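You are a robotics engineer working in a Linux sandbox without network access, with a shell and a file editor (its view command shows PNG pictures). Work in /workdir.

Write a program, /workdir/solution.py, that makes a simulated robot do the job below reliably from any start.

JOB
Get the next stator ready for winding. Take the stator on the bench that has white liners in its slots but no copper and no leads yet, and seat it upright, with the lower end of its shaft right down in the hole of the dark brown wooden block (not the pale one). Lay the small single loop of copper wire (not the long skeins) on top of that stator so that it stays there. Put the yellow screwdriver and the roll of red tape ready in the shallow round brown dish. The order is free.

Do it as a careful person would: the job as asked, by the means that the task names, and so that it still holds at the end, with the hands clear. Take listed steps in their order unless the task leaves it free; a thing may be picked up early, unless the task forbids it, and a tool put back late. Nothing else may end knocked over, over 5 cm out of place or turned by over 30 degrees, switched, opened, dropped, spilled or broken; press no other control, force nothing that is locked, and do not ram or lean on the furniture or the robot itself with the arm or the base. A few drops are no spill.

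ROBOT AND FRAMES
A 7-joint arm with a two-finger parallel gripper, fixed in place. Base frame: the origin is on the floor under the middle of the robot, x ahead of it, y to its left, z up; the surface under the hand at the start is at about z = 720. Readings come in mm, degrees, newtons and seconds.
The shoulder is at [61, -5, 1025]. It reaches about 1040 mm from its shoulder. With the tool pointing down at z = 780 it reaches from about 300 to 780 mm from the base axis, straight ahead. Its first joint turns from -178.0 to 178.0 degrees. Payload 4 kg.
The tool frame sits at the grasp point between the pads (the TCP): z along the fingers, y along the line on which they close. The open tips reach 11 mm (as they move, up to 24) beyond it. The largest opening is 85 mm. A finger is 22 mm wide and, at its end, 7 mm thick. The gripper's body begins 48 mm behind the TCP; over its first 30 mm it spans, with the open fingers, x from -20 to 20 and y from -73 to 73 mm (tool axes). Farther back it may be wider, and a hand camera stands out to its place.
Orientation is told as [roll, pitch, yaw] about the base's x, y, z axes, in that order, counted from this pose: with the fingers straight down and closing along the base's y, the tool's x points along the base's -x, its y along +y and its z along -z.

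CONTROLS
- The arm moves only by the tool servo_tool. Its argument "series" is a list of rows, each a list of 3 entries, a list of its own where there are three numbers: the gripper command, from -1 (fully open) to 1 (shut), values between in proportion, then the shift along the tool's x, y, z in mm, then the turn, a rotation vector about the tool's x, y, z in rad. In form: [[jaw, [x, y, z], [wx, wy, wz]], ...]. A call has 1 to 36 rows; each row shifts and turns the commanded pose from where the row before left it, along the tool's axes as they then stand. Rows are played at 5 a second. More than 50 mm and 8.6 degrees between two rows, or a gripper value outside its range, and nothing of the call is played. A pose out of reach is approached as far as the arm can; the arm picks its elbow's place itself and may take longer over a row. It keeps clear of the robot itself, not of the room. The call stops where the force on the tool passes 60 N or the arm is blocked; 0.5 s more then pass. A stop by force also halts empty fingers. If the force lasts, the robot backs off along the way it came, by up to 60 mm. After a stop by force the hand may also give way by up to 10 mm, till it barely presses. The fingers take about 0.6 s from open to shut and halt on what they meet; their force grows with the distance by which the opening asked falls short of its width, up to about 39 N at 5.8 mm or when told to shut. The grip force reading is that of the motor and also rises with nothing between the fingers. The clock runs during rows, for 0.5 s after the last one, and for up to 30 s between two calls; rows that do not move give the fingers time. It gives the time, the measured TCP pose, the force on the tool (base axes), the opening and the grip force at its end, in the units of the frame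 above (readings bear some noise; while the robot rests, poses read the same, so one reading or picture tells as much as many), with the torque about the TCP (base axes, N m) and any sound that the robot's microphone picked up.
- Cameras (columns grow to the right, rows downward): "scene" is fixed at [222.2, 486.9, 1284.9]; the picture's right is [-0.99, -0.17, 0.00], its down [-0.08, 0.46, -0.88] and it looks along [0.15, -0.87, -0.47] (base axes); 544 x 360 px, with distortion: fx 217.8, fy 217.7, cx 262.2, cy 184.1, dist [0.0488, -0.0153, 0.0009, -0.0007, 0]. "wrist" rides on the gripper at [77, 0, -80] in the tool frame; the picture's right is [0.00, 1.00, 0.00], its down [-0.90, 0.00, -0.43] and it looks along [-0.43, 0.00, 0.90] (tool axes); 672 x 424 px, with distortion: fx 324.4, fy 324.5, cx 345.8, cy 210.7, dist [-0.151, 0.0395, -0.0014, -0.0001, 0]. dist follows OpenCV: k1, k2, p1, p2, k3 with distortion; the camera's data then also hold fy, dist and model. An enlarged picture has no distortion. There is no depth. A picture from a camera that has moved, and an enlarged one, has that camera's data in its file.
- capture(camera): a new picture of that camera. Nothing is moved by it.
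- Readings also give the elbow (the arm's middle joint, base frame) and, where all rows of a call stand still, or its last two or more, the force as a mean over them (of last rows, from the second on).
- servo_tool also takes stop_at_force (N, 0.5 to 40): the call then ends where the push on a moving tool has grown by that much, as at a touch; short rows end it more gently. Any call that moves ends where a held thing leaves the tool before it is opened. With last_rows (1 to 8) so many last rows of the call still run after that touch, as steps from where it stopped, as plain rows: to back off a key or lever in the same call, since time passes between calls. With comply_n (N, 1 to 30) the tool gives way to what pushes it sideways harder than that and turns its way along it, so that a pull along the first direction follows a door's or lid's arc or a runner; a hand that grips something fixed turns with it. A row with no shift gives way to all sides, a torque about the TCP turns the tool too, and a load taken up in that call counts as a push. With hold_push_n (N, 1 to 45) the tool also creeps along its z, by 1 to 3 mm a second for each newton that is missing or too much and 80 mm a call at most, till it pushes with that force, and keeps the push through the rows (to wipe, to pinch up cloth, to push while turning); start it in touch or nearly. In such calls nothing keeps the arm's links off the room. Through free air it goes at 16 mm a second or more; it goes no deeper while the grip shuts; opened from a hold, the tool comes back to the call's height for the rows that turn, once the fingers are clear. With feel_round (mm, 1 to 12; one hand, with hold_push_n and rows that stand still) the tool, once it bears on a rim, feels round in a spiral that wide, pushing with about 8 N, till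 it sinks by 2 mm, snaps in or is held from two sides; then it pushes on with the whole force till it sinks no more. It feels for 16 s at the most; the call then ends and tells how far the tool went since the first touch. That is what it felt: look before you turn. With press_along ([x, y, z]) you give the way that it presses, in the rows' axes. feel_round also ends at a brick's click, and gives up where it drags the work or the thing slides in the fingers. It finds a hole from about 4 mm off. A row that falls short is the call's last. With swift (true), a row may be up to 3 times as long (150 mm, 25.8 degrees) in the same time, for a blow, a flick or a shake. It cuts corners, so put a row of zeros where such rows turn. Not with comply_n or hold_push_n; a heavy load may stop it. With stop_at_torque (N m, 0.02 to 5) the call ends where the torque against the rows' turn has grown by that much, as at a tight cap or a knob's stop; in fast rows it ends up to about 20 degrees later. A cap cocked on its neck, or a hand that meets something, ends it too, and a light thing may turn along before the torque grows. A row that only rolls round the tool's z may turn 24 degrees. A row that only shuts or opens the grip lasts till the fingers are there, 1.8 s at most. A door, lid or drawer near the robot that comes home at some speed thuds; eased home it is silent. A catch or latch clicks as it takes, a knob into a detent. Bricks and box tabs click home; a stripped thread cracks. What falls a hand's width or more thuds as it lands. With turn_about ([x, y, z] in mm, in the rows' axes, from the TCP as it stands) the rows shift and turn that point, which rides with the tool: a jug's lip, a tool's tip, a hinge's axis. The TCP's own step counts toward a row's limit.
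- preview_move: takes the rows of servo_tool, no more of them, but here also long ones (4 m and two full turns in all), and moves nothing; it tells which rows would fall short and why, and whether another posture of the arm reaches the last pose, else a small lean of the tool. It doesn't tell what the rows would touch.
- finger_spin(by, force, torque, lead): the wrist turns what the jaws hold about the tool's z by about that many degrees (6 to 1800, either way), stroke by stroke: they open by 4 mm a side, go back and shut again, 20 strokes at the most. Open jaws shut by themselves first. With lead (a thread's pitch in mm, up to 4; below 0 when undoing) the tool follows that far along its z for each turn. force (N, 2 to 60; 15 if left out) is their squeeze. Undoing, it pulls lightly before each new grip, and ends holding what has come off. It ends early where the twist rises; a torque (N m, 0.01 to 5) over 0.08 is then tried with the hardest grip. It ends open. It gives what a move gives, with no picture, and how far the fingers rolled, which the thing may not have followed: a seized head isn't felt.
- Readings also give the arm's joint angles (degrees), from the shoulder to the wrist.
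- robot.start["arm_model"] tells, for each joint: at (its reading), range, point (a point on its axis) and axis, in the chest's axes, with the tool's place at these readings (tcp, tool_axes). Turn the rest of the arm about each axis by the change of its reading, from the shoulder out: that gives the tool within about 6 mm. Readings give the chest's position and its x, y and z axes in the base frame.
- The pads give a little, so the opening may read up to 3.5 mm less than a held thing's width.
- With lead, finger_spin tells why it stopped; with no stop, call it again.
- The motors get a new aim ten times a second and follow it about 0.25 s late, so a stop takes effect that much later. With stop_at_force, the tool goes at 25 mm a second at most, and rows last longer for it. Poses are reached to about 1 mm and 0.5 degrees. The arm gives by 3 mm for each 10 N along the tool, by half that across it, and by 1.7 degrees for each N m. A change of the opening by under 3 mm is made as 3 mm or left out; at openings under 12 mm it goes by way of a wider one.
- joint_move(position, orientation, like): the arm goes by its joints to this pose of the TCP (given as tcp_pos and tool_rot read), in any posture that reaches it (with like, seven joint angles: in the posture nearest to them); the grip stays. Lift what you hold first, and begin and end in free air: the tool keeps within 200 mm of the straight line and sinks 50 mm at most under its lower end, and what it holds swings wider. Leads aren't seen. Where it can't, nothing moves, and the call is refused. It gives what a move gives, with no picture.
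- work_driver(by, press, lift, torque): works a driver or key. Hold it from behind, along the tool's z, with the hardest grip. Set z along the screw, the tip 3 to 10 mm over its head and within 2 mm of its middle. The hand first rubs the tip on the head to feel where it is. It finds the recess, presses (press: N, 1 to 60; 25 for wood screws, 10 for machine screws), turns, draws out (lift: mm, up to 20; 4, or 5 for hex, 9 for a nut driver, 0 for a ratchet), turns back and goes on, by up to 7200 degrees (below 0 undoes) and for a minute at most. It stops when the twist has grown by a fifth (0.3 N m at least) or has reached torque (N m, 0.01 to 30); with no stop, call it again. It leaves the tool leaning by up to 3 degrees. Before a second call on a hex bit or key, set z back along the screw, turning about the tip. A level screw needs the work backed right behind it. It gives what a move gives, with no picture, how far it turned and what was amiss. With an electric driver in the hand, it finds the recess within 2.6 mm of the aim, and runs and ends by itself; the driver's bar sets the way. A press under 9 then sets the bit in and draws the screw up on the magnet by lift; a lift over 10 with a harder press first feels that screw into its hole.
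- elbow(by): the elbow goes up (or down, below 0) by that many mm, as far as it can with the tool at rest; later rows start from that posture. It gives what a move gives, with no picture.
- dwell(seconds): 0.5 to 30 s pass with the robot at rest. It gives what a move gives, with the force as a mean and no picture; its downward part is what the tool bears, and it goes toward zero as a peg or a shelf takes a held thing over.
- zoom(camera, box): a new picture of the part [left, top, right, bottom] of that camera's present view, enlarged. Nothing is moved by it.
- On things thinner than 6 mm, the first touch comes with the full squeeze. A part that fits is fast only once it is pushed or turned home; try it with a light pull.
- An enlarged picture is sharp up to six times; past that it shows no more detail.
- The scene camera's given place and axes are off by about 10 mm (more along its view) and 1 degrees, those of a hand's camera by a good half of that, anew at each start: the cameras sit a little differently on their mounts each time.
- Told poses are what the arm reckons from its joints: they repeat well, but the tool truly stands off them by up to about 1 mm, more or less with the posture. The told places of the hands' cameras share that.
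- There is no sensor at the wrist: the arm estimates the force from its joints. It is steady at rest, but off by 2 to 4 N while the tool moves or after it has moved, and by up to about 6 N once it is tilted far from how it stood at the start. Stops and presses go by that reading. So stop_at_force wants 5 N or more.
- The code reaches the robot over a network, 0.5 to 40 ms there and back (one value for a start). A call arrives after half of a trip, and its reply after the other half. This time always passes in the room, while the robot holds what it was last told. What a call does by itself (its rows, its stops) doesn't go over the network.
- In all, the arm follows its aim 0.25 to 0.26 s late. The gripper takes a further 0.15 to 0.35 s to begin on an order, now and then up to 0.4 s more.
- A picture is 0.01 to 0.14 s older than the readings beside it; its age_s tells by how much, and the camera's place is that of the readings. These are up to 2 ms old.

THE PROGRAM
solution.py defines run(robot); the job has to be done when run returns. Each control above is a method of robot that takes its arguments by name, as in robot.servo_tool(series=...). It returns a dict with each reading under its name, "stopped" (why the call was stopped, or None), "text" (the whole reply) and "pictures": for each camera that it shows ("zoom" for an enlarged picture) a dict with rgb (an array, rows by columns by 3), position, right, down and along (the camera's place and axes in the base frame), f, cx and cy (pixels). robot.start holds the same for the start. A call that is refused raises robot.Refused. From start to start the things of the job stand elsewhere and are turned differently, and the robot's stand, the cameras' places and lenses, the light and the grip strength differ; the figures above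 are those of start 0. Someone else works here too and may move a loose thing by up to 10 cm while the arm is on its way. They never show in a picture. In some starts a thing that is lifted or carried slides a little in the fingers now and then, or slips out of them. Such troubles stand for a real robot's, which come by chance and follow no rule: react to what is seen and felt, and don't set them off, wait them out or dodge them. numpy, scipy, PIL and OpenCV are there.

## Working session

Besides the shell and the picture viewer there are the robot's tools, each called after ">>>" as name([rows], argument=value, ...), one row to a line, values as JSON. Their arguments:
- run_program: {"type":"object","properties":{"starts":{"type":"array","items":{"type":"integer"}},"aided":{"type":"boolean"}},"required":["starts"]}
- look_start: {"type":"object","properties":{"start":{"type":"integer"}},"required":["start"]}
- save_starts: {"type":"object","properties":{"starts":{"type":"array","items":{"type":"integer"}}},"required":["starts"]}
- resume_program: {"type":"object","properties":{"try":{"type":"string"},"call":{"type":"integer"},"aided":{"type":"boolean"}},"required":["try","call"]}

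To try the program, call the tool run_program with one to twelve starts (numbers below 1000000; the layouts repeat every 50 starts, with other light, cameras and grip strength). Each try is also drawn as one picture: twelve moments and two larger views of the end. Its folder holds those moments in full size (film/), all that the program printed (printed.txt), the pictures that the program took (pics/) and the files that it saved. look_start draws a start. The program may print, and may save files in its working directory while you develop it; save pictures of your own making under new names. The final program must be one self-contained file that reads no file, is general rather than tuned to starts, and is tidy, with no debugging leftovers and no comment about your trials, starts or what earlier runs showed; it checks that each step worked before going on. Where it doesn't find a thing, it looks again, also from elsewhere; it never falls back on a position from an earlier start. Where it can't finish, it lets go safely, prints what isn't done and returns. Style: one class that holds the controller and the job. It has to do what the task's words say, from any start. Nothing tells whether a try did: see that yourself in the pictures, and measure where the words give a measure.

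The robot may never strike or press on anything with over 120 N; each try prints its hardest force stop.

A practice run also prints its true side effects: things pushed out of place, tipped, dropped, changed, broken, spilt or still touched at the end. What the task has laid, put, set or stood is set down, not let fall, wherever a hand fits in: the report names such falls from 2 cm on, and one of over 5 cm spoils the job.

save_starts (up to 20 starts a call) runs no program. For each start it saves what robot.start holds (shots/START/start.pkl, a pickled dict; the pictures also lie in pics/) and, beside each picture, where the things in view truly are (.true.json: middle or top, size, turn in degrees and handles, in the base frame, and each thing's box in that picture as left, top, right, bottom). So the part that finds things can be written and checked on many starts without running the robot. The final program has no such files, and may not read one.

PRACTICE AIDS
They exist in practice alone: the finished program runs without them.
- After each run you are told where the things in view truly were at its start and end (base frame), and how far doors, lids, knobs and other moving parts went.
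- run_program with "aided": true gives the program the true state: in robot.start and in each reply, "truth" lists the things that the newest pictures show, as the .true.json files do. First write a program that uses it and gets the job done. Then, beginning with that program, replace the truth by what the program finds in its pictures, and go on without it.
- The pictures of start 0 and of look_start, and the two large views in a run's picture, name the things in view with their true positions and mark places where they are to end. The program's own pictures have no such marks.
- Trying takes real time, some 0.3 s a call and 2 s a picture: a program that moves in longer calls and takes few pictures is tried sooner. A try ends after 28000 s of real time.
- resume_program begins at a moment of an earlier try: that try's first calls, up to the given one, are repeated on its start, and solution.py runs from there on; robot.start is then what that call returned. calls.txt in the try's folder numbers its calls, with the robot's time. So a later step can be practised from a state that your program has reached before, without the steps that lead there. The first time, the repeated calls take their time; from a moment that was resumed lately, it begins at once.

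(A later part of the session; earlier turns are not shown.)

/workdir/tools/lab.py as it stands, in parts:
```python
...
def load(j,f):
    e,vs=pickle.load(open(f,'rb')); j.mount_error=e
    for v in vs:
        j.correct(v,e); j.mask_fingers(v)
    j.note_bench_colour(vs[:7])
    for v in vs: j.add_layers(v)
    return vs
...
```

>>> run_program(starts=[40,41,42,43,44])

```text
start 40: the program ran to its end; ended at 246 s after 121 calls; force stops 0; side effects: none; picture: runs/043_start40/film.png
truly, at the start (base frame, mm): taped screwdriver middle [706.0, -168.0, 729.0], turned 21.0 degrees; ceiling fan cover middle [383.0, -301.0, 740.0], turned 4.0 degrees; insulating tape middle [375.0, -463.0, 729.0], turned -180.0 degrees; lined stator middle [909.0, 34.0, 776.0], turned -81.0 degrees; dark varnishing stand bore top [430.0, 80.0, 744.0], turned -90.0 degrees; small copper coil middle [714.0, -33.0, 723.0]; dark varnishing stand middle [430.0, 80.0, 742.0], turned -90.0 degrees; stator lead middle [837.0, -31.0, 808.0]; blue wire spool middle [891.0, 155.0, 766.0], turned -86.0 degrees
truly, at the end (base frame, mm): taped screwdriver middle [412.0, -305.0, 751.0], turned -45.0 degrees; ceiling fan cover middle [383.0, -301.0, 740.0], turned 4.0 degrees; insulating tape middle [373.0, -342.0, 733.0], turned -180.0 degrees; lined stator middle [430.0, 80.0, 802.0], turned 39.0 degrees; small copper coil middle [433.0, 81.0, 791.0]; stator bearing middle [430.0, 80.0, 799.0], turned to -0.4 degrees (shut 0.0, open 360.0); dark varnishing stand middle [430.0, 80.0, 742.0], turned -90.0 degrees; tool drawer middle [410.0, -101.0, 586.0], slid to 0.0 (shut 0.0, open 320.0); woven sack middle [757.0, -93.0, 721.0], its own corners [[540.0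, 195.0, 721.0], [558.0, -380.0, 722.0], [982.0, -398.0, 721.0], [995.0, 216.0, 721.0]], 100% lying open; stator lead middle [831.0, -35.0, 810.0]; flowered oilcloth middle [761.0, -107.0, 720.0], its own corners [[550.0, 186.0, 720.0], [566.0, -407.0, 720.0], [978.0, -413.0, 720.0], [985.0, 194.0, 720.0]], 100% lying open; stator lead middle [837.0, -31.0, 808.0]
truly, parts that move: pliers handle turns from 0 (shut) to 32 (open) degrees: -0 at the start, -0 to -0 on the way, 0 at the end; stator bearing turns from 0 (shut) to 360 (open) degrees: 0 at the start, -0.5 to 0 on the way, -0.4 at the end; tool drawer slides from 0 (shut) to 320 (open) mm: 0 at the start, 0 to 0 on the way, 0 at the end
The job is done.

start 41: the program ran to its end; ended at 241 s after 117 calls; force stops 0; side effects: none; picture: runs/043_start41/film.png
truly, at the start (base frame, mm): taped screwdriver middle [706.0, -168.0, 729.0], turned 21.0 degrees; ceiling fan cover middle [325.0, -151.0, 740.0], turned -110.0 degrees; insulating tape middle [411.0, -592.0, 729.0], turned -169.0 degrees; lined stator middle [909.0, 33.0, 776.0], turned -81.0 degrees; dark varnishing stand bore top [430.0, 80.0, 744.0], turned -90.0 degrees; small copper coil middle [714.0, -34.0, 723.0]
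truly, at the end (base frame, mm): taped screwdriver middle [301.0, -136.0, 751.0], turned 123.0 degrees; ceiling fan cover middle [325.0, -151.0, 740.0], turned -110.0 degrees; insulating tape middle [338.0, -107.0, 736.0], turned -169.0 degrees; lined stator middle [430.0, 80.0, 802.0], turned 38.0 degrees; dark varnishing stand bore top [430.0, 80.0, 744.0], turned -90.0 degrees; small copper coil middle [434.0, 80.0, 791.0]; stator bearing middle [430.0, 80.0, 799.0], turned to -0.0 degrees (shut 0.0, open 360.0); dark varnishing stand middle [430.0, 80.0, 742.0], turned -90.0 degrees; tool drawer middle [410.0, -101.0, 586.0], slid to 0.0 (shut 0.0, open 320.0); woven sack middle [757.0, -93.0, 721.0], its own corners [[540.0, 196.0, 721.0], [558.0, -380.0, 722.0], [982.0, -398.0, 721.0], [995.0, 216.0, 721.0]], 100% lying open; stator lead middle [831.0, -36.0, 810.0]; stator lead middle [837.0, -31.0, 808.0]; flowered oilcloth middle [762.0, -107.0, 720.0], its own corners [[550.0, 185.0, 720.0], [566.0, -407.0, 720.0], [978.0, -413.0, 720.0], [985.0, 194.0, 720.0]], 100% lying open
truly, parts that move: pliers handle turns from 0 (shut) to 32 (open) degrees: -0 at the start, -0 to -0 on the way, 0 at the end; stator bearing turns from 0 (shut) to 360 (open) degrees: 0 at the start, 0 to 0 on the way, -0 at the end; tape drawer slides from 0 (shut) to 320 (open) mm: 0 at the start, 0 to 0 on the way, 0 at the end; parts drawer slides from 0 (shut) to 320 (open) mm: 0 at the start, 0 to 0 on the way, 0 at the end; tool drawer slides from 0 (shut) to 320 (open) mm: 0 at the start, 0 to 0 on the way, 0 at the end
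The job is done.

start 42: the program ran to its end; ended at 259 s after 135 calls; force stops 0; side effects: none; picture: runs/043_start42/film.png
truly, at the start (base frame, mm): taped screwdriver middle [706.0, -168.0, 729.0], turned 21.0 degrees; ceiling fan cover middle [376.0, -119.0, 740.0], turned 14.0 degrees; insulating tape middle [444.0, -466.0, 729.0], turned -119.0 degrees; lined stator middle [909.0, 33.0, 776.0], turned -81.0 degrees; dark varnishing stand bore top [430.0, 80.0, 744.0], turned -90.0 degrees; small copper coil middle [714.0, -34.0, 723.0]; dark varnishing stand middle [430.0, 80.0, 742.0], turned -90.0 degrees
truly, at the end (base frame, mm): taped screwdriver middle [399.0, -136.0, 751.0], turned -75.0 degrees; ceiling fan cover middle [376.0, -119.0, 740.0], turned 14.0 degrees; insulating tape middle [354.0, -158.0, 736.0], turned -116.0 degrees; lined stator middle [431.0, 80.0, 802.0], turned 39.0 degrees; small copper coil middle [435.0, 83.0, 791.0]; stator bearing middle [431.0, 80.0, 799.0], turned to -0.1 degrees (shut 0.0, open 360.0); dark varnishing stand middle [430.0, 80.0, 742.0], turned -90.0 degrees; tool drawer middle [410.0, -101.0, 586.0], slid to 0.0 (shut 0.0, open 320.0); woven sack middle [757.0, -93.0, 721.0], its own corners [[539.0, 196.0, 721.0], [558.0, -380.0, 722.0], [982.0, -397.0, 721.0], [995.0, 215.0, 721.0]], 100% lying open; stator lead middle [827.0, -63.0, 825.0]; flowered oilcloth middle [761.0, -107.0, 720.0], its own corners [[550.0, 185.0, 720.0], [566.0, -407.0, 720.0], [978.0, -413.0, 720.0], [985.0, 193.0, 720.0]], 100% lying open
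truly, parts that move: pliers handle turns from 0 (shut) to 32 (open) degrees: -0 at the start, -0 to -0 on the way, 0 at the end; stator bearing turns from 0 (shut) to 360 (open) degrees: 0 at the start, -0.1 to 0 on the way, -0.1 at the end; tool drawer slides from 0 (shut) to 320 (open) mm: 0 at the start, 0 to 0 on the way, 0 at the end
With the tape: the fingers met something at the tape.
The job is done.

start 43: the program ran to its end; ended at 263 s after 126 calls; force stops 0; side effects: none; picture: runs/043_start43/film.png
truly, at the start (base frame, mm): taped screwdriver middle [706.0, -168.0, 729.0], turned 21.0 degrees; ceiling fan cover middle [307.0, -194.0, 740.0], turned 80.0 degrees; insulating tape middle [613.0, -465.0, 729.0], turned -34.0 degrees; lined stator middle [909.0, 33.0, 776.0], turned -81.0 degrees; dark varnishing stand bore top [430.0, 80.0, 744.0], turned -90.0 degrees; small copper coil middle [714.0, -34.0, 723.0]
truly, at the end (base frame, mm): taped screwdriver middle [313.0, -164.0, 751.0], turned 44.0 degrees; ceiling fan cover middle [307.0, -194.0, 740.0], turned 80.0 degrees; insulating tape middle [346.0, -206.0, 733.0], turned -26.0 degrees; lined stator middle [431.0, 81.0, 802.0], turned 38.0 degrees; dark varnishing stand bore top [430.0, 80.0, 744.0], turned -90.0 degrees; small copper coil middle [434.0, 82.0, 794.0]; stator bearing middle [431.0, 81.0, 799.0], turned to 0.0 degrees (shut 0.0, open 360.0); dark varnishing stand middle [430.0, 80.0, 742.0], turned -90.0 degrees; tool drawer middle [410.0, -101.0, 586.0], slid to 0.0 (shut 0.0, open 320.0); woven sack middle [757.0, -94.0, 721.0], its own corners [[540.0, 195.0, 721.0], [558.0, -380.0, 722.0], [982.0, -397.0, 721.0], [995.0, 215.0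, 721.0]], 100% lying open; flowered oilcloth middle [761.0, -107.0, 720.0], its own corners [[549.0, 186.0, 720.0], [566.0, -407.0, 720.0], [978.0, -413.0, 720.0], [985.0, 193.0, 720.0]], 100% lying open
truly, parts that move: pliers handle turns from 0 (shut) to 32 (open) degrees: -0 at the start, -0 to -0 on the way, 0 at the end; stator bearing turns from 0 (shut) to 360 (open) degrees: 0 at the start, 0 to 0 on the way, 0 at the end; tape drawer slides from 0 (shut) to 320 (open) mm: 0 at the start, 0 to 0 on the way, 0 at the end; tool drawer slides from 0 (shut) to 320 (open) mm: 0 at the start, 0 to 0 on the way, 0 at the end
The job is done.

start 44: the program ran to its end; ended at 241 s after 119 calls; force stops 0; side effects: none; picture: runs/043_start44/film.png
truly, at the start (base frame, mm): taped screwdriver middle [706.0, -168.0, 729.0], turned 21.0 degrees; ceiling fan cover middle [341.0, -318.0, 740.0], turned 81.0 degrees; insulating tape middle [355.0, -620.0, 729.0], turned -127.0 degrees; lined stator middle [909.0, 33.0, 776.0], turned -81.0 degrees; dark varnishing stand bore top [430.0, 80.0, 744.0], turned -90.0 degrees; small copper coil middle [714.0, -34.0, 723.0]; dark varnishing stand middle [430.0, 80.0, 742.0], turned -90.0 degrees; stator lead middle [827.0, -63.0, 825.0]; stator lead middle [831.0, -36.0, 810.0]; woven sack middle [757.0, -93.0, 721.0], its own corners [[537.0, 196.0, 721.0], [558.0, -381.0, 722.0], [982.0, -398.0, 721.0], [995.0, 216.0, 721.0]], 100% lying open; flowered oilcloth middle [761.0, -107.0, 720.0], its own corners [[549.0, 186.0, 720.0], [566.0, -407.0, 720.0], [978.0, -413.0, 720.0], [985.0, 194.0, 720.0]], 100% lying open; pliers handle middle [756.0, -221.0, 730.0], turned to -0.0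 degrees (shut 0.0, open 32.0); stator lead middle [837.0, -31.0, 808.0]; half-wound stator middle [820.0, -68.0, 778.0], turned -91.0 degrees; pliers middle [775.0, -236.0, 730.0], turned 38.0 degrees
truly, at the end (base frame, mm): taped screwdriver middle [370.0, -322.0, 751.0], turned -45.0 degrees; ceiling fan cover middle [341.0, -318.0, 740.0], turned 81.0 degrees; insulating tape middle [330.0, -365.0, 737.0], turned -126.0 degrees; lined stator middle [431.0, 79.0, 802.0], turned 37.0 degrees; small copper coil middle [438.0, 81.0, 790.0]; stator bearing middle [431.0, 79.0, 799.0], turned to 0.6 degrees (shut 0.0, open 360.0); dark varnishing stand middle [430.0, 80.0, 742.0], turned -90.0 degrees; tool drawer middle [410.0, -101.0, 586.0], slid to 0.0 (shut 0.0, open 320.0); woven sack middle [757.0, -93.0, 721.0], its own corners [[539.0, 196.0, 721.0], [558.0, -381.0, 722.0], [982.0, -398.0, 721.0], [995.0, 216.0, 721.0]], 100% lying open; flowered oilcloth middle [761.0, -107.0, 720.0], its own corners [[550.0, 185.0, 720.0], [566.0, -407.0, 720.0], [978.0, -413.0, 720.0], [985.0, 194.0, 720.0]], 100% lying open
truly, parts that move: pliers handle turns from 0 (shut) to 32 (open) degrees: -0 at the start, -0 to -0 on the way, 0 at the end; stator bearing turns from 0 (shut) to 360 (open) degrees: 0 at the start, 0 to 0.6 on the way, 0.6 at the end; tool drawer slides from 0 (shut) to 320 (open) mm: 0 at the start, 0 to 0 on the way, 0 at the end
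The job is done.
```

>>> run_program(starts=[45,46,47,48,49])

```text
start 45: the program ran to its end; ended at 265 s after 133 calls; force stops 0; side effects: none; picture: runs/044_start45/film.png
truly, at the start (base frame, mm): taped screwdriver middle [706.0, -168.0, 729.0], turned 21.0 degrees; ceiling fan cover middle [386.0, -194.0, 740.0], turned 89.0 degrees; insulating tape middle [556.0, -585.0, 729.0], turned -130.0 degrees; lined stator middle [909.0, 33.0, 776.0], turned -81.0 degrees; dark varnishing stand bore top [430.0, 80.0, 744.0], turned -90.0 degrees; small copper coil middle [714.0, -34.0, 723.0]; pliers handle middle [756.0, -221.0, 730.0], turned to -0.0 degrees (shut 0.0, open 32.0); pliers middle [775.0, -236.0, 730.0], turned 38.0 degrees; flowered oilcloth middle [761.0, -107.0, 720.0], its own corners [[549.0, 186.0, 720.0], [566.0, -407.0, 720.0], [978.0, -413.0, 720.0], [985.0, 194.0, 720.0]], 100% lying open; dark varnishing stand middle [430.0, 80.0, 742.0], turned -90.0 degrees; woven sack middle [757.0, -93.0, 721.0], its own corners [[537.0, 196.0, 721.0], [558.0, -381.0, 722.0], [982.0, -398.0, 721.0], [995.0, 216.0, 721.0]], 100% lying open; stator lead middle [827.0, -63.0, 825.0]; tool drawer middle [410.0, -101.0, 586.0], slid to 0.0 (shut 0.0, open 320.0); half-wound stator middle [820.0, -68.0, 778.0], turned -91.0 degrees; thick copper skein middle [834.0, -306.0, 724.0]; thin copper skein middle [835.0, -324.0, 728.0]
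truly, at the end (base frame, mm): taped screwdriver middle [394.0, -164.0, 751.0], turned 45.0 degrees; ceiling fan cover middle [386.0, -194.0, 740.0], turned 89.0 degrees; insulating tape middle [432.0, -206.0, 737.0], turned -121.0 degrees; lined stator middle [431.0, 79.0, 802.0], turned 39.0 degrees; small copper coil middle [434.0, 80.0, 794.0]; stator bearing middle [431.0, 79.0, 799.0], turned to -0.0 degrees (shut 0.0, open 360.0); dark varnishing stand middle [430.0, 80.0, 742.0], turned -90.0 degrees; tool drawer middle [410.0, -101.0, 586.0], slid to 0.0 (shut 0.0, open 320.0); woven sack middle [757.0, -93.0, 721.0], its own corners [[539.0, 196.0, 721.0], [558.0, -380.0, 722.0], [982.0, -397.0, 721.0], [995.0, 215.0, 721.0]], 100% lying open; stator lead middle [831.0, -36.0, 810.0]; stator lead middle [837.0, -31.0, 808.0]; flowered oilcloth middle [761.0, -107.0, 720.0], its own corners [[550.0, 186.0, 720.0], [566.0, -407.0, 720.0], [978.0, -412.0, 720.0], [985.0, 193.0, 720.0]], 100% lying open
truly, parts that move: pliers handle turns from 0 (shut) to 32 (open) degrees: -0 at the start, -0 to -0 on the way, 0 at the end; tool drawer slides from 0 (shut) to 320 (open) mm: 0 at the start, 0 to 0 on the way, 0 at the end; stator bearing turns from 0 (shut) to 360 (open) degrees: 0 at the start, -0.1 to 0 on the way, -0 at the end; tape drawer slides from 0 (shut) to 320 (open) mm: 0 at the start, 0 to 0 on the way, 0 at the end
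With the tape: the fingers missed the tape.
The job is done.

start 46: the program ran to its end; ended at 236 s after 119 calls; force stops 0; side effects: none; picture: runs/044_start46/film.png
truly, at the start (base frame, mm): taped screwdriver middle [706.0, -168.0, 729.0], turned 21.0 degrees; ceiling fan cover middle [384.0, -167.0, 740.0], turned 68.0 degrees; insulating tape middle [299.0, -361.0, 729.0], turned -29.0 degrees; lined stator middle [909.0, 34.0, 776.0], turned -81.0 degrees; dark varnishing stand bore top [430.0, 80.0, 744.0], turned -90.0 degrees; small copper coil middle [714.0, -33.0, 723.0]; dark varnishing stand middle [430.0, 80.0, 742.0], turned -90.0 degrees; stator lead middle [827.0, -63.0, 825.0]; stator lead middle [831.0, -35.0, 810.0]; woven sack middle [757.0, -93.0, 721.0], its own corners [[537.0, 196.0, 721.0], [558.0, -381.0, 722.0], [982.0, -398.0, 721.0], [995.0, 216.0, 721.0]], 100% lying open; stator lead middle [837.0, -31.0, 808.0]; flowered oilcloth middle [761.0, -107.0, 720.0], its own corners [[549.0, 186.0, 720.0], [566.0, -407.0, 720.0], [978.0, -413.0, 720.0], [985.0, 195.0, 720.0]], 100% lying open; half-wound stator middle [820.0, -68.0, 778.0], turned -91.0 degrees; pliers handle middle [756.0, -221.0, 730.0], turned to -0.0 degrees (shut 0.0, open 32.0); pliers middle [775.0, -236.0, 730.0], turned 38.0 degrees; pipe drift middle [842.0, -219.0, 729.0], turned -9.0 degrees
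truly, at the end (base frame, mm): taped screwdriver middle [415.0, -169.0, 752.0], turned 29.0 degrees; ceiling fan cover middle [384.0, -167.0, 740.0], turned 69.0 degrees; insulating tape middle [395.0, -128.0, 733.0], turned -32.0 degrees; lined stator middle [430.0, 80.0, 802.0], turned 39.0 degrees; dark varnishing stand bore top [430.0, 80.0, 744.0], turned -90.0 degrees; small copper coil middle [434.0, 84.0, 791.0]; stator bearing middle [430.0, 80.0, 799.0], turned to -0.0 degrees (shut 0.0, open 360.0); dark varnishing stand middle [430.0, 80.0, 742.0], turned -90.0 degrees; tool drawer middle [410.0, -101.0, 586.0], slid to 0.0 (shut 0.0, open 320.0); woven sack middle [757.0, -93.0, 721.0], its own corners [[539.0, 196.0, 721.0], [558.0, -380.0, 722.0], [982.0, -398.0, 721.0], [995.0, 216.0, 721.0]], 100% lying open; stator lead middle [831.0, -35.0, 810.0]; stator lead middle [837.0, -31.0, 808.0]; flowered oilcloth middle [761.0, -107.0, 720.0], its own corners [[549.0, 186.0, 720.0], [566.0, -407.0, 720.0], [978.0, -413.0, 720.0], [985.0, 194.0, 720.0]], 100% lying open
truly, parts that move: pliers handle turns from 0 (shut) to 32 (open) degrees: -0 at the start, -0 to -0 on the way, 0 at the end; stator bearing turns from 0 (shut) to 360 (open) degrees: 0 at the start, -0.1 to 0 on the way, -0 at the end; tape drawer slides from 0 (shut) to 320 (open) mm: 0 at the start, 0 to 0 on the way, 0 at the end; tool drawer slides from 0 (shut) to 320 (open) mm: 0 at the start, 0 to 0 on the way, 0 at the end
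The job is done.

start 47: the program ran to its end; ended at 241 s after 120 calls; force stops 0; side effects: none; picture: runs/044_start47/film.png
truly, at the start (base frame, mm): taped screwdriver middle [706.0, -118.0, 729.0], turned 21.0 degrees; ceiling fan cover middle [377.0, -178.0, 740.0], turned -174.0 degrees; insulating tape middle [478.0, -441.0, 729.0], turned 47.0 degrees; lined stator middle [909.0, 83.0, 776.0], turned -81.0 degrees; dark varnishing stand bore top [430.0, 130.0, 744.0], turned -90.0 degrees; small copper coil middle [714.0, 16.0, 723.0]; dark varnishing stand middle [430.0, 130.0, 742.0], turned -90.0 degrees
truly, at the end (base frame, mm): taped screwdriver middle [406.0, -186.0, 751.0], turned 14.0 degrees; ceiling fan cover middle [377.0, -178.0, 740.0], turned -174.0 degrees; insulating tape middle [389.0, -134.0, 736.0], turned 47.0 degrees; lined stator middle [430.0, 130.0, 802.0], turned 40.0 degrees; small copper coil middle [433.0, 132.0, 791.0]; stator bearing middle [430.0, 130.0, 799.0], turned to 0.1 degrees (shut 0.0, open 360.0); dark varnishing stand middle [430.0, 130.0, 742.0], turned -90.0 degrees; tool drawer middle [410.0, -51.0, 586.0], slid to 0.0 (shut 0.0, open 320.0); woven sack middle [757.0, -43.0, 721.0], its own corners [[538.0, 246.0, 721.0], [558.0, -331.0, 722.0], [982.0, -347.0, 721.0], [995.0, 265.0, 721.0]], 100% lying open; stator lead middle [837.0, 19.0, 808.0]; flowered oilcloth middle [761.0, -57.0, 720.0], its own corners [[549.0, 235.0, 720.0], [566.0, -357.0, 720.0], [978.0, -363.0, 720.0], [985.0, 243.0, 720.0]], 100% lying open
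truly, parts that move: pliers handle turns from 0 (shut) to 32 (open) degrees: -0 at the start, -0 to -0 on the way, 0 at the end; stator bearing turns from 0 (shut) to 360 (open) degrees: 0 at the start, 0 to 0.4 on the way, 0.1 at the end; tool drawer slides from 0 (shut) to 320 (open) mm: 0 at the start, 0 to 0 on the way, 0 at the end
The job is done.

start 48: the program ran to its end; ended at 249 s after 120 calls; force stops 0; side effects: none; picture: runs/044_start48/film.png
truly, at the start (base frame, mm): taped screwdriver middle [706.0, -168.0, 729.0], turned 21.0 degrees; ceiling fan cover middle [295.0, -171.0, 740.0], turned -92.0 degrees; insulating tape middle [421.0, -442.0, 729.0], turned -173.0 degrees; lined stator middle [909.0, 33.0, 776.0], turned -81.0 degrees; dark varnishing stand bore top [430.0, 80.0, 744.0], turned -90.0 degrees; small copper coil middle [714.0, -34.0, 723.0]; pliers handle middle [756.0, -221.0, 730.0], turned to -0.0 degrees (shut 0.0, open 32.0); dark varnishing stand middle [430.0, 80.0, 742.0], turned -90.0 degrees; pliers middle [775.0, -236.0, 730.0], turned 38.0 degrees; flowered oilcloth middle [761.0, -107.0, 720.0], its own corners [[549.0, 186.0, 720.0], [566.0, -407.0, 720.0], [978.0, -413.0, 720.0], [985.0, 194.0, 720.0]], 100% lying open; stator lead middle [827.0, -63.0, 825.0]; woven sack middle [757.0, -93.0, 721.0], its own corners [[537.0, 196.0, 721.0], [558.0, -381.0, 722.0], [982.0, -398.0, 721.0], [995.0, 216.0, 721.0]], 100% lying open; stator lead middle [831.0, -36.0, 810.0]; half-wound stator middle [820.0, -68.0, 778.0], turned -91.0 degrees; tool drawer middle [410.0, -101.0, 586.0], slid to 0.0 (shut 0.0, open 320.0)
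truly, at the end (base frame, mm): taped screwdriver middle [268.0, -164.0, 751.0], turned -169.0 degrees; ceiling fan cover middle [295.0, -171.0, 740.0], turned -92.0 degrees; insulating tape middle [283.0, -217.0, 737.0], turned -172.0 degrees; lined stator middle [431.0, 80.0, 802.0], turned 39.0 degrees; dark varnishing stand bore top [430.0, 80.0, 744.0], turned -90.0 degrees; small copper coil middle [434.0, 80.0, 794.0]; stator bearing middle [431.0, 80.0, 799.0], turned to 1.4 degrees (shut 0.0, open 360.0); dark varnishing stand middle [430.0, 80.0, 742.0], turned -90.0 degrees; tool drawer middle [410.0, -101.0, 586.0], slid to 0.0 (shut 0.0, open 320.0); woven sack middle [757.0, -93.0, 721.0], its own corners [[538.0, 196.0, 721.0], [558.0, -380.0, 722.0], [982.0, -398.0, 721.0], [995.0, 216.0, 721.0]], 100% lying open; stator lead middle [831.0, -36.0, 810.0]; stator lead middle [837.0, -31.0, 808.0]
truly, parts that move: pliers handle turns from 0 (shut) to 32 (open) degrees: -0 at the start, -0 to -0 on the way, 0 at the end; tool drawer slides from 0 (shut) to 320 (open) mm: 0 at the start, 0 to 0 on the way, 0 at the end; stator bearing turns from 0 (shut) to 360 (open) degrees: 0 at the start, 0 to 1.4 on the way, 1.4 at the end; tape drawer slides from 0 (shut) to 320 (open) mm: 0 at the start, 0 to 0 on the way, 0 at the end
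The job is done.

start 49: the program ran to its end; ended at 252 s after 119 calls; force stops 0; side effects: none; picture: runs/044_start49/film.png
truly, at the start (base frame, mm): taped screwdriver middle [706.0, -168.0, 729.0], turned 21.0 degrees; ceiling fan cover middle [356.0, -194.0, 740.0], turned 5.0 degrees; insulating tape middle [248.0, -546.0, 729.0], turned -139.0 degrees; lined stator middle [909.0, 34.0, 776.0], turned -81.0 degrees; dark varnishing stand bore top [430.0, 80.0, 744.0], turned -90.0 degrees; small copper coil middle [714.0, -33.0, 723.0]
truly, at the end (base frame, mm): taped screwdriver middle [337.0, -174.0, 751.0], turned 109.0 degrees; ceiling fan cover middle [356.0, -194.0, 740.0], turned 5.0 degrees; insulating tape middle [379.0, -155.0, 736.0], turned -137.0 degrees; lined stator middle [431.0, 80.0, 802.0], turned 39.0 degrees; small copper coil middle [434.0, 80.0, 794.0]; stator bearing middle [431.0, 80.0, 799.0], turned to -0.0 degrees (shut 0.0, open 360.0); dark varnishing stand middle [430.0, 80.0, 742.0], turned -90.0 degrees; tool drawer middle [410.0, -101.0, 586.0], slid to 0.0 (shut 0.0, open 320.0); woven sack middle [757.0, -93.0, 721.0], its own corners [[540.0, 196.0, 721.0], [558.0, -380.0, 722.0], [982.0, -397.0, 721.0], [995.0, 215.0, 721.0]], 100% lying open; stator lead middle [831.0, -35.0, 810.0]; stator lead middle [837.0, -31.0, 808.0]
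truly, parts that move: pliers handle turns from 0 (shut) to 32 (open) degrees: -0 at the start, -0 to -0 on the way, 0 at the end; stator bearing turns from 0 (shut) to 360 (open) degrees: 0 at the start, -0.1 to 0 on the way, -0 at the end; tape drawer slides from 0 (shut) to 320 (open) mm: 0 at the start, 0 to 0 on the way, 0 at the end; tool drawer slides from 0 (shut) to 320 (open) mm: 0 at the start, 0 to 0 on the way, 0 at the end
The job is done.
```

```bash
cd /workdir && md5sum solution.py && python - <<'E'
import cv2, numpy as np, glob, json
def proj(p,P):
    d=np.array(P)-p['position']; z=d@p['along']; x,y=d@p['right']/z,d@p['down']/z; r=x*x+y*y; g=1+p['dist'][0]*r+p['dist'][1]*r*r
    return int(p['cx']+p['f']*x*g),int(p['cy']+p['f']*y*g)
def crop(im,c,h):
    im=cv2.copyMakeBorder(im,h,h,h,h,cv2.BORDER_CONSTANT); return cv2.resize(im[c[1]:c[1]+2*h,c[0]:c[0]+2*h],(280,280),interpolation=cv2.INTER_AREA)
D={40:(383,-301),41:(325,-151),42:(376,-119),43:(307,-194),44:(341,-318),45:(386,-194),46:(384,-167),47:(377,-178),48:(295,-171),49:(356,-194)}
A=[];B=[]
for s in range(40,50):
    fs=sorted(glob.glob('runs/04[34]_start%d/pics/*_wrist.png'%s))
    for f,P,h,L in((fs[-3],(*D[s],750),150,A),(fs[-1],(430,130 if s==47 else 80,785),100,B)):
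        im=crop(cv2.imread(f),proj(json.load(open(f[:-3]+'json')),P),h); cv2.putText(im,str(s),(4,20),0,0.7,(0,255,255),2); L.append(im)
cv2.imwrite('view/a.png',np.vstack([np.hstack(r) for r in(A[:5],B[:5],A[5:],B[5:])]))
rows=[]
for s,T in((42,(444,-466,739)),(45,(556,-585,739))):
    fs=sorted(glob.glob('runs/04[34]_start%d/pics/*_wrist.png'%s))[8:11]; r=[]
    for f in fs:
        im=cv2.imread(f); cv2.drawMarker(im,proj(json.load(open(f[:-3]+'json')),T),(0,255,0),cv2.MARKER_CROSS,24,2); cv2.putText(im,'%d %s'%(s,f[-13:-10]),(4,24),0,0.8,(0,255,255),2); r.append(cv2.resize(im,None,fx=.65,fy=.65,interpolation=cv2.INTER_AREA))
    rows.append(np.hstack(r))
cv2.imwrite('view/b.png',np.vstack(rows))
E
```

```text
f62662fa0b13991f33df010fa670a87e  solution.py
```

View /workdir/view/a.png

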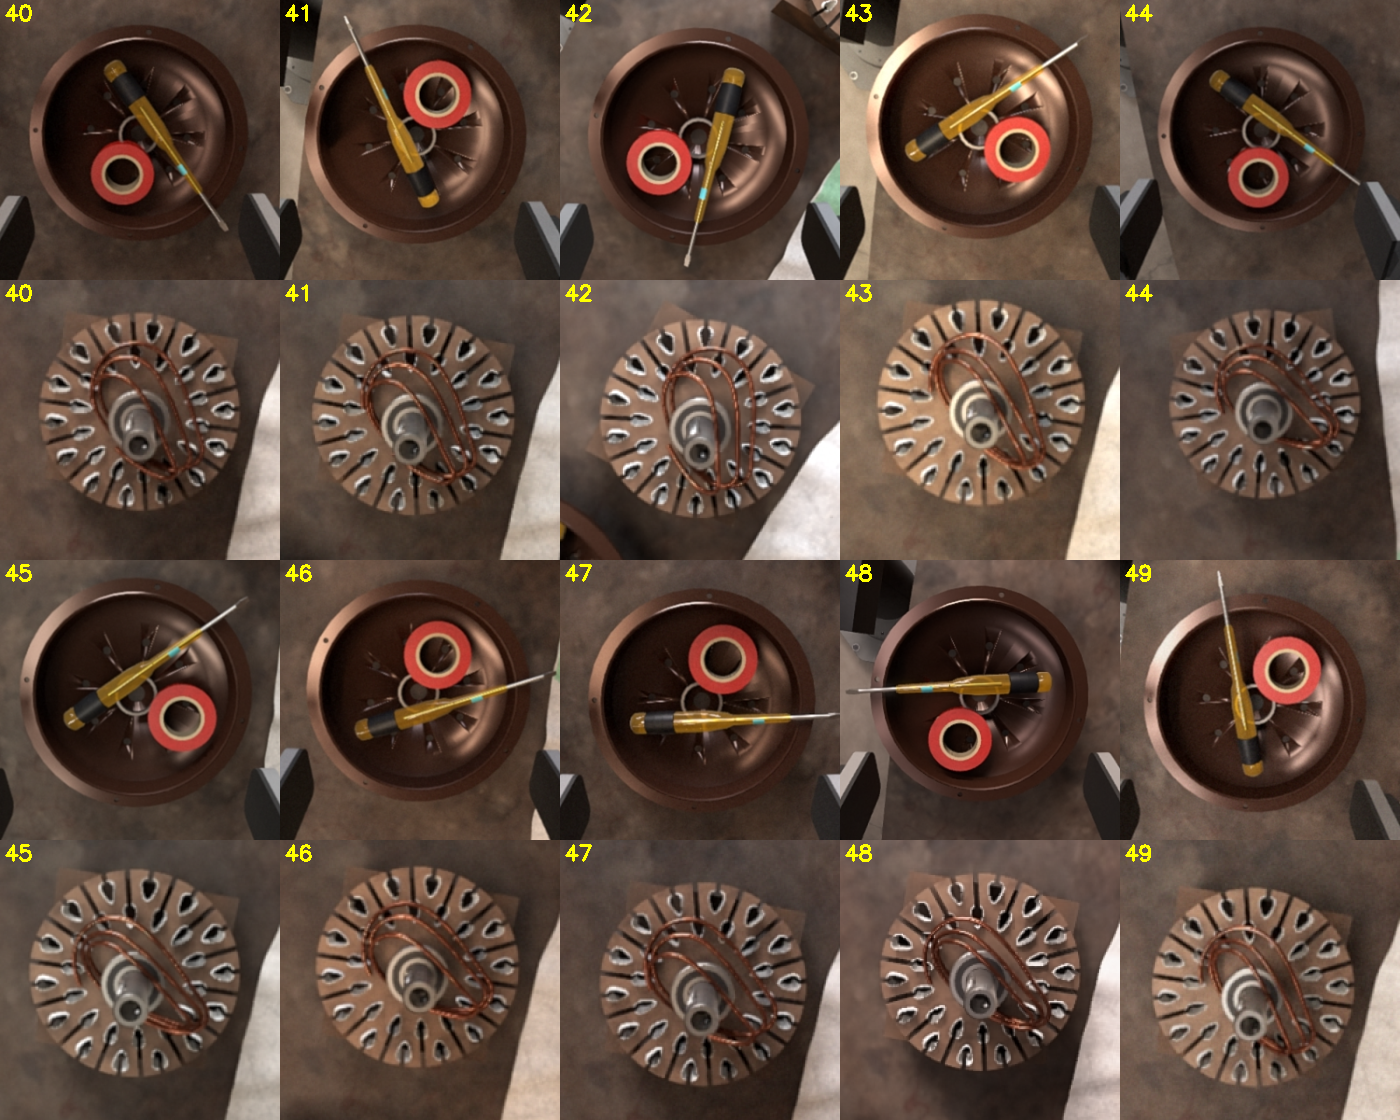

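View /workdir/view/b.png

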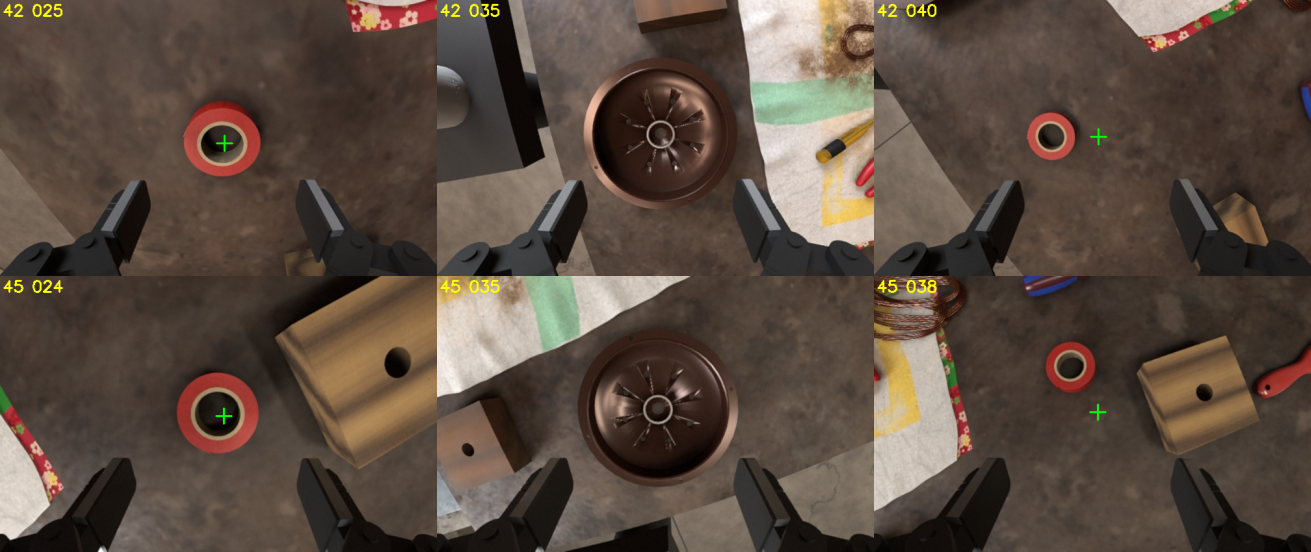

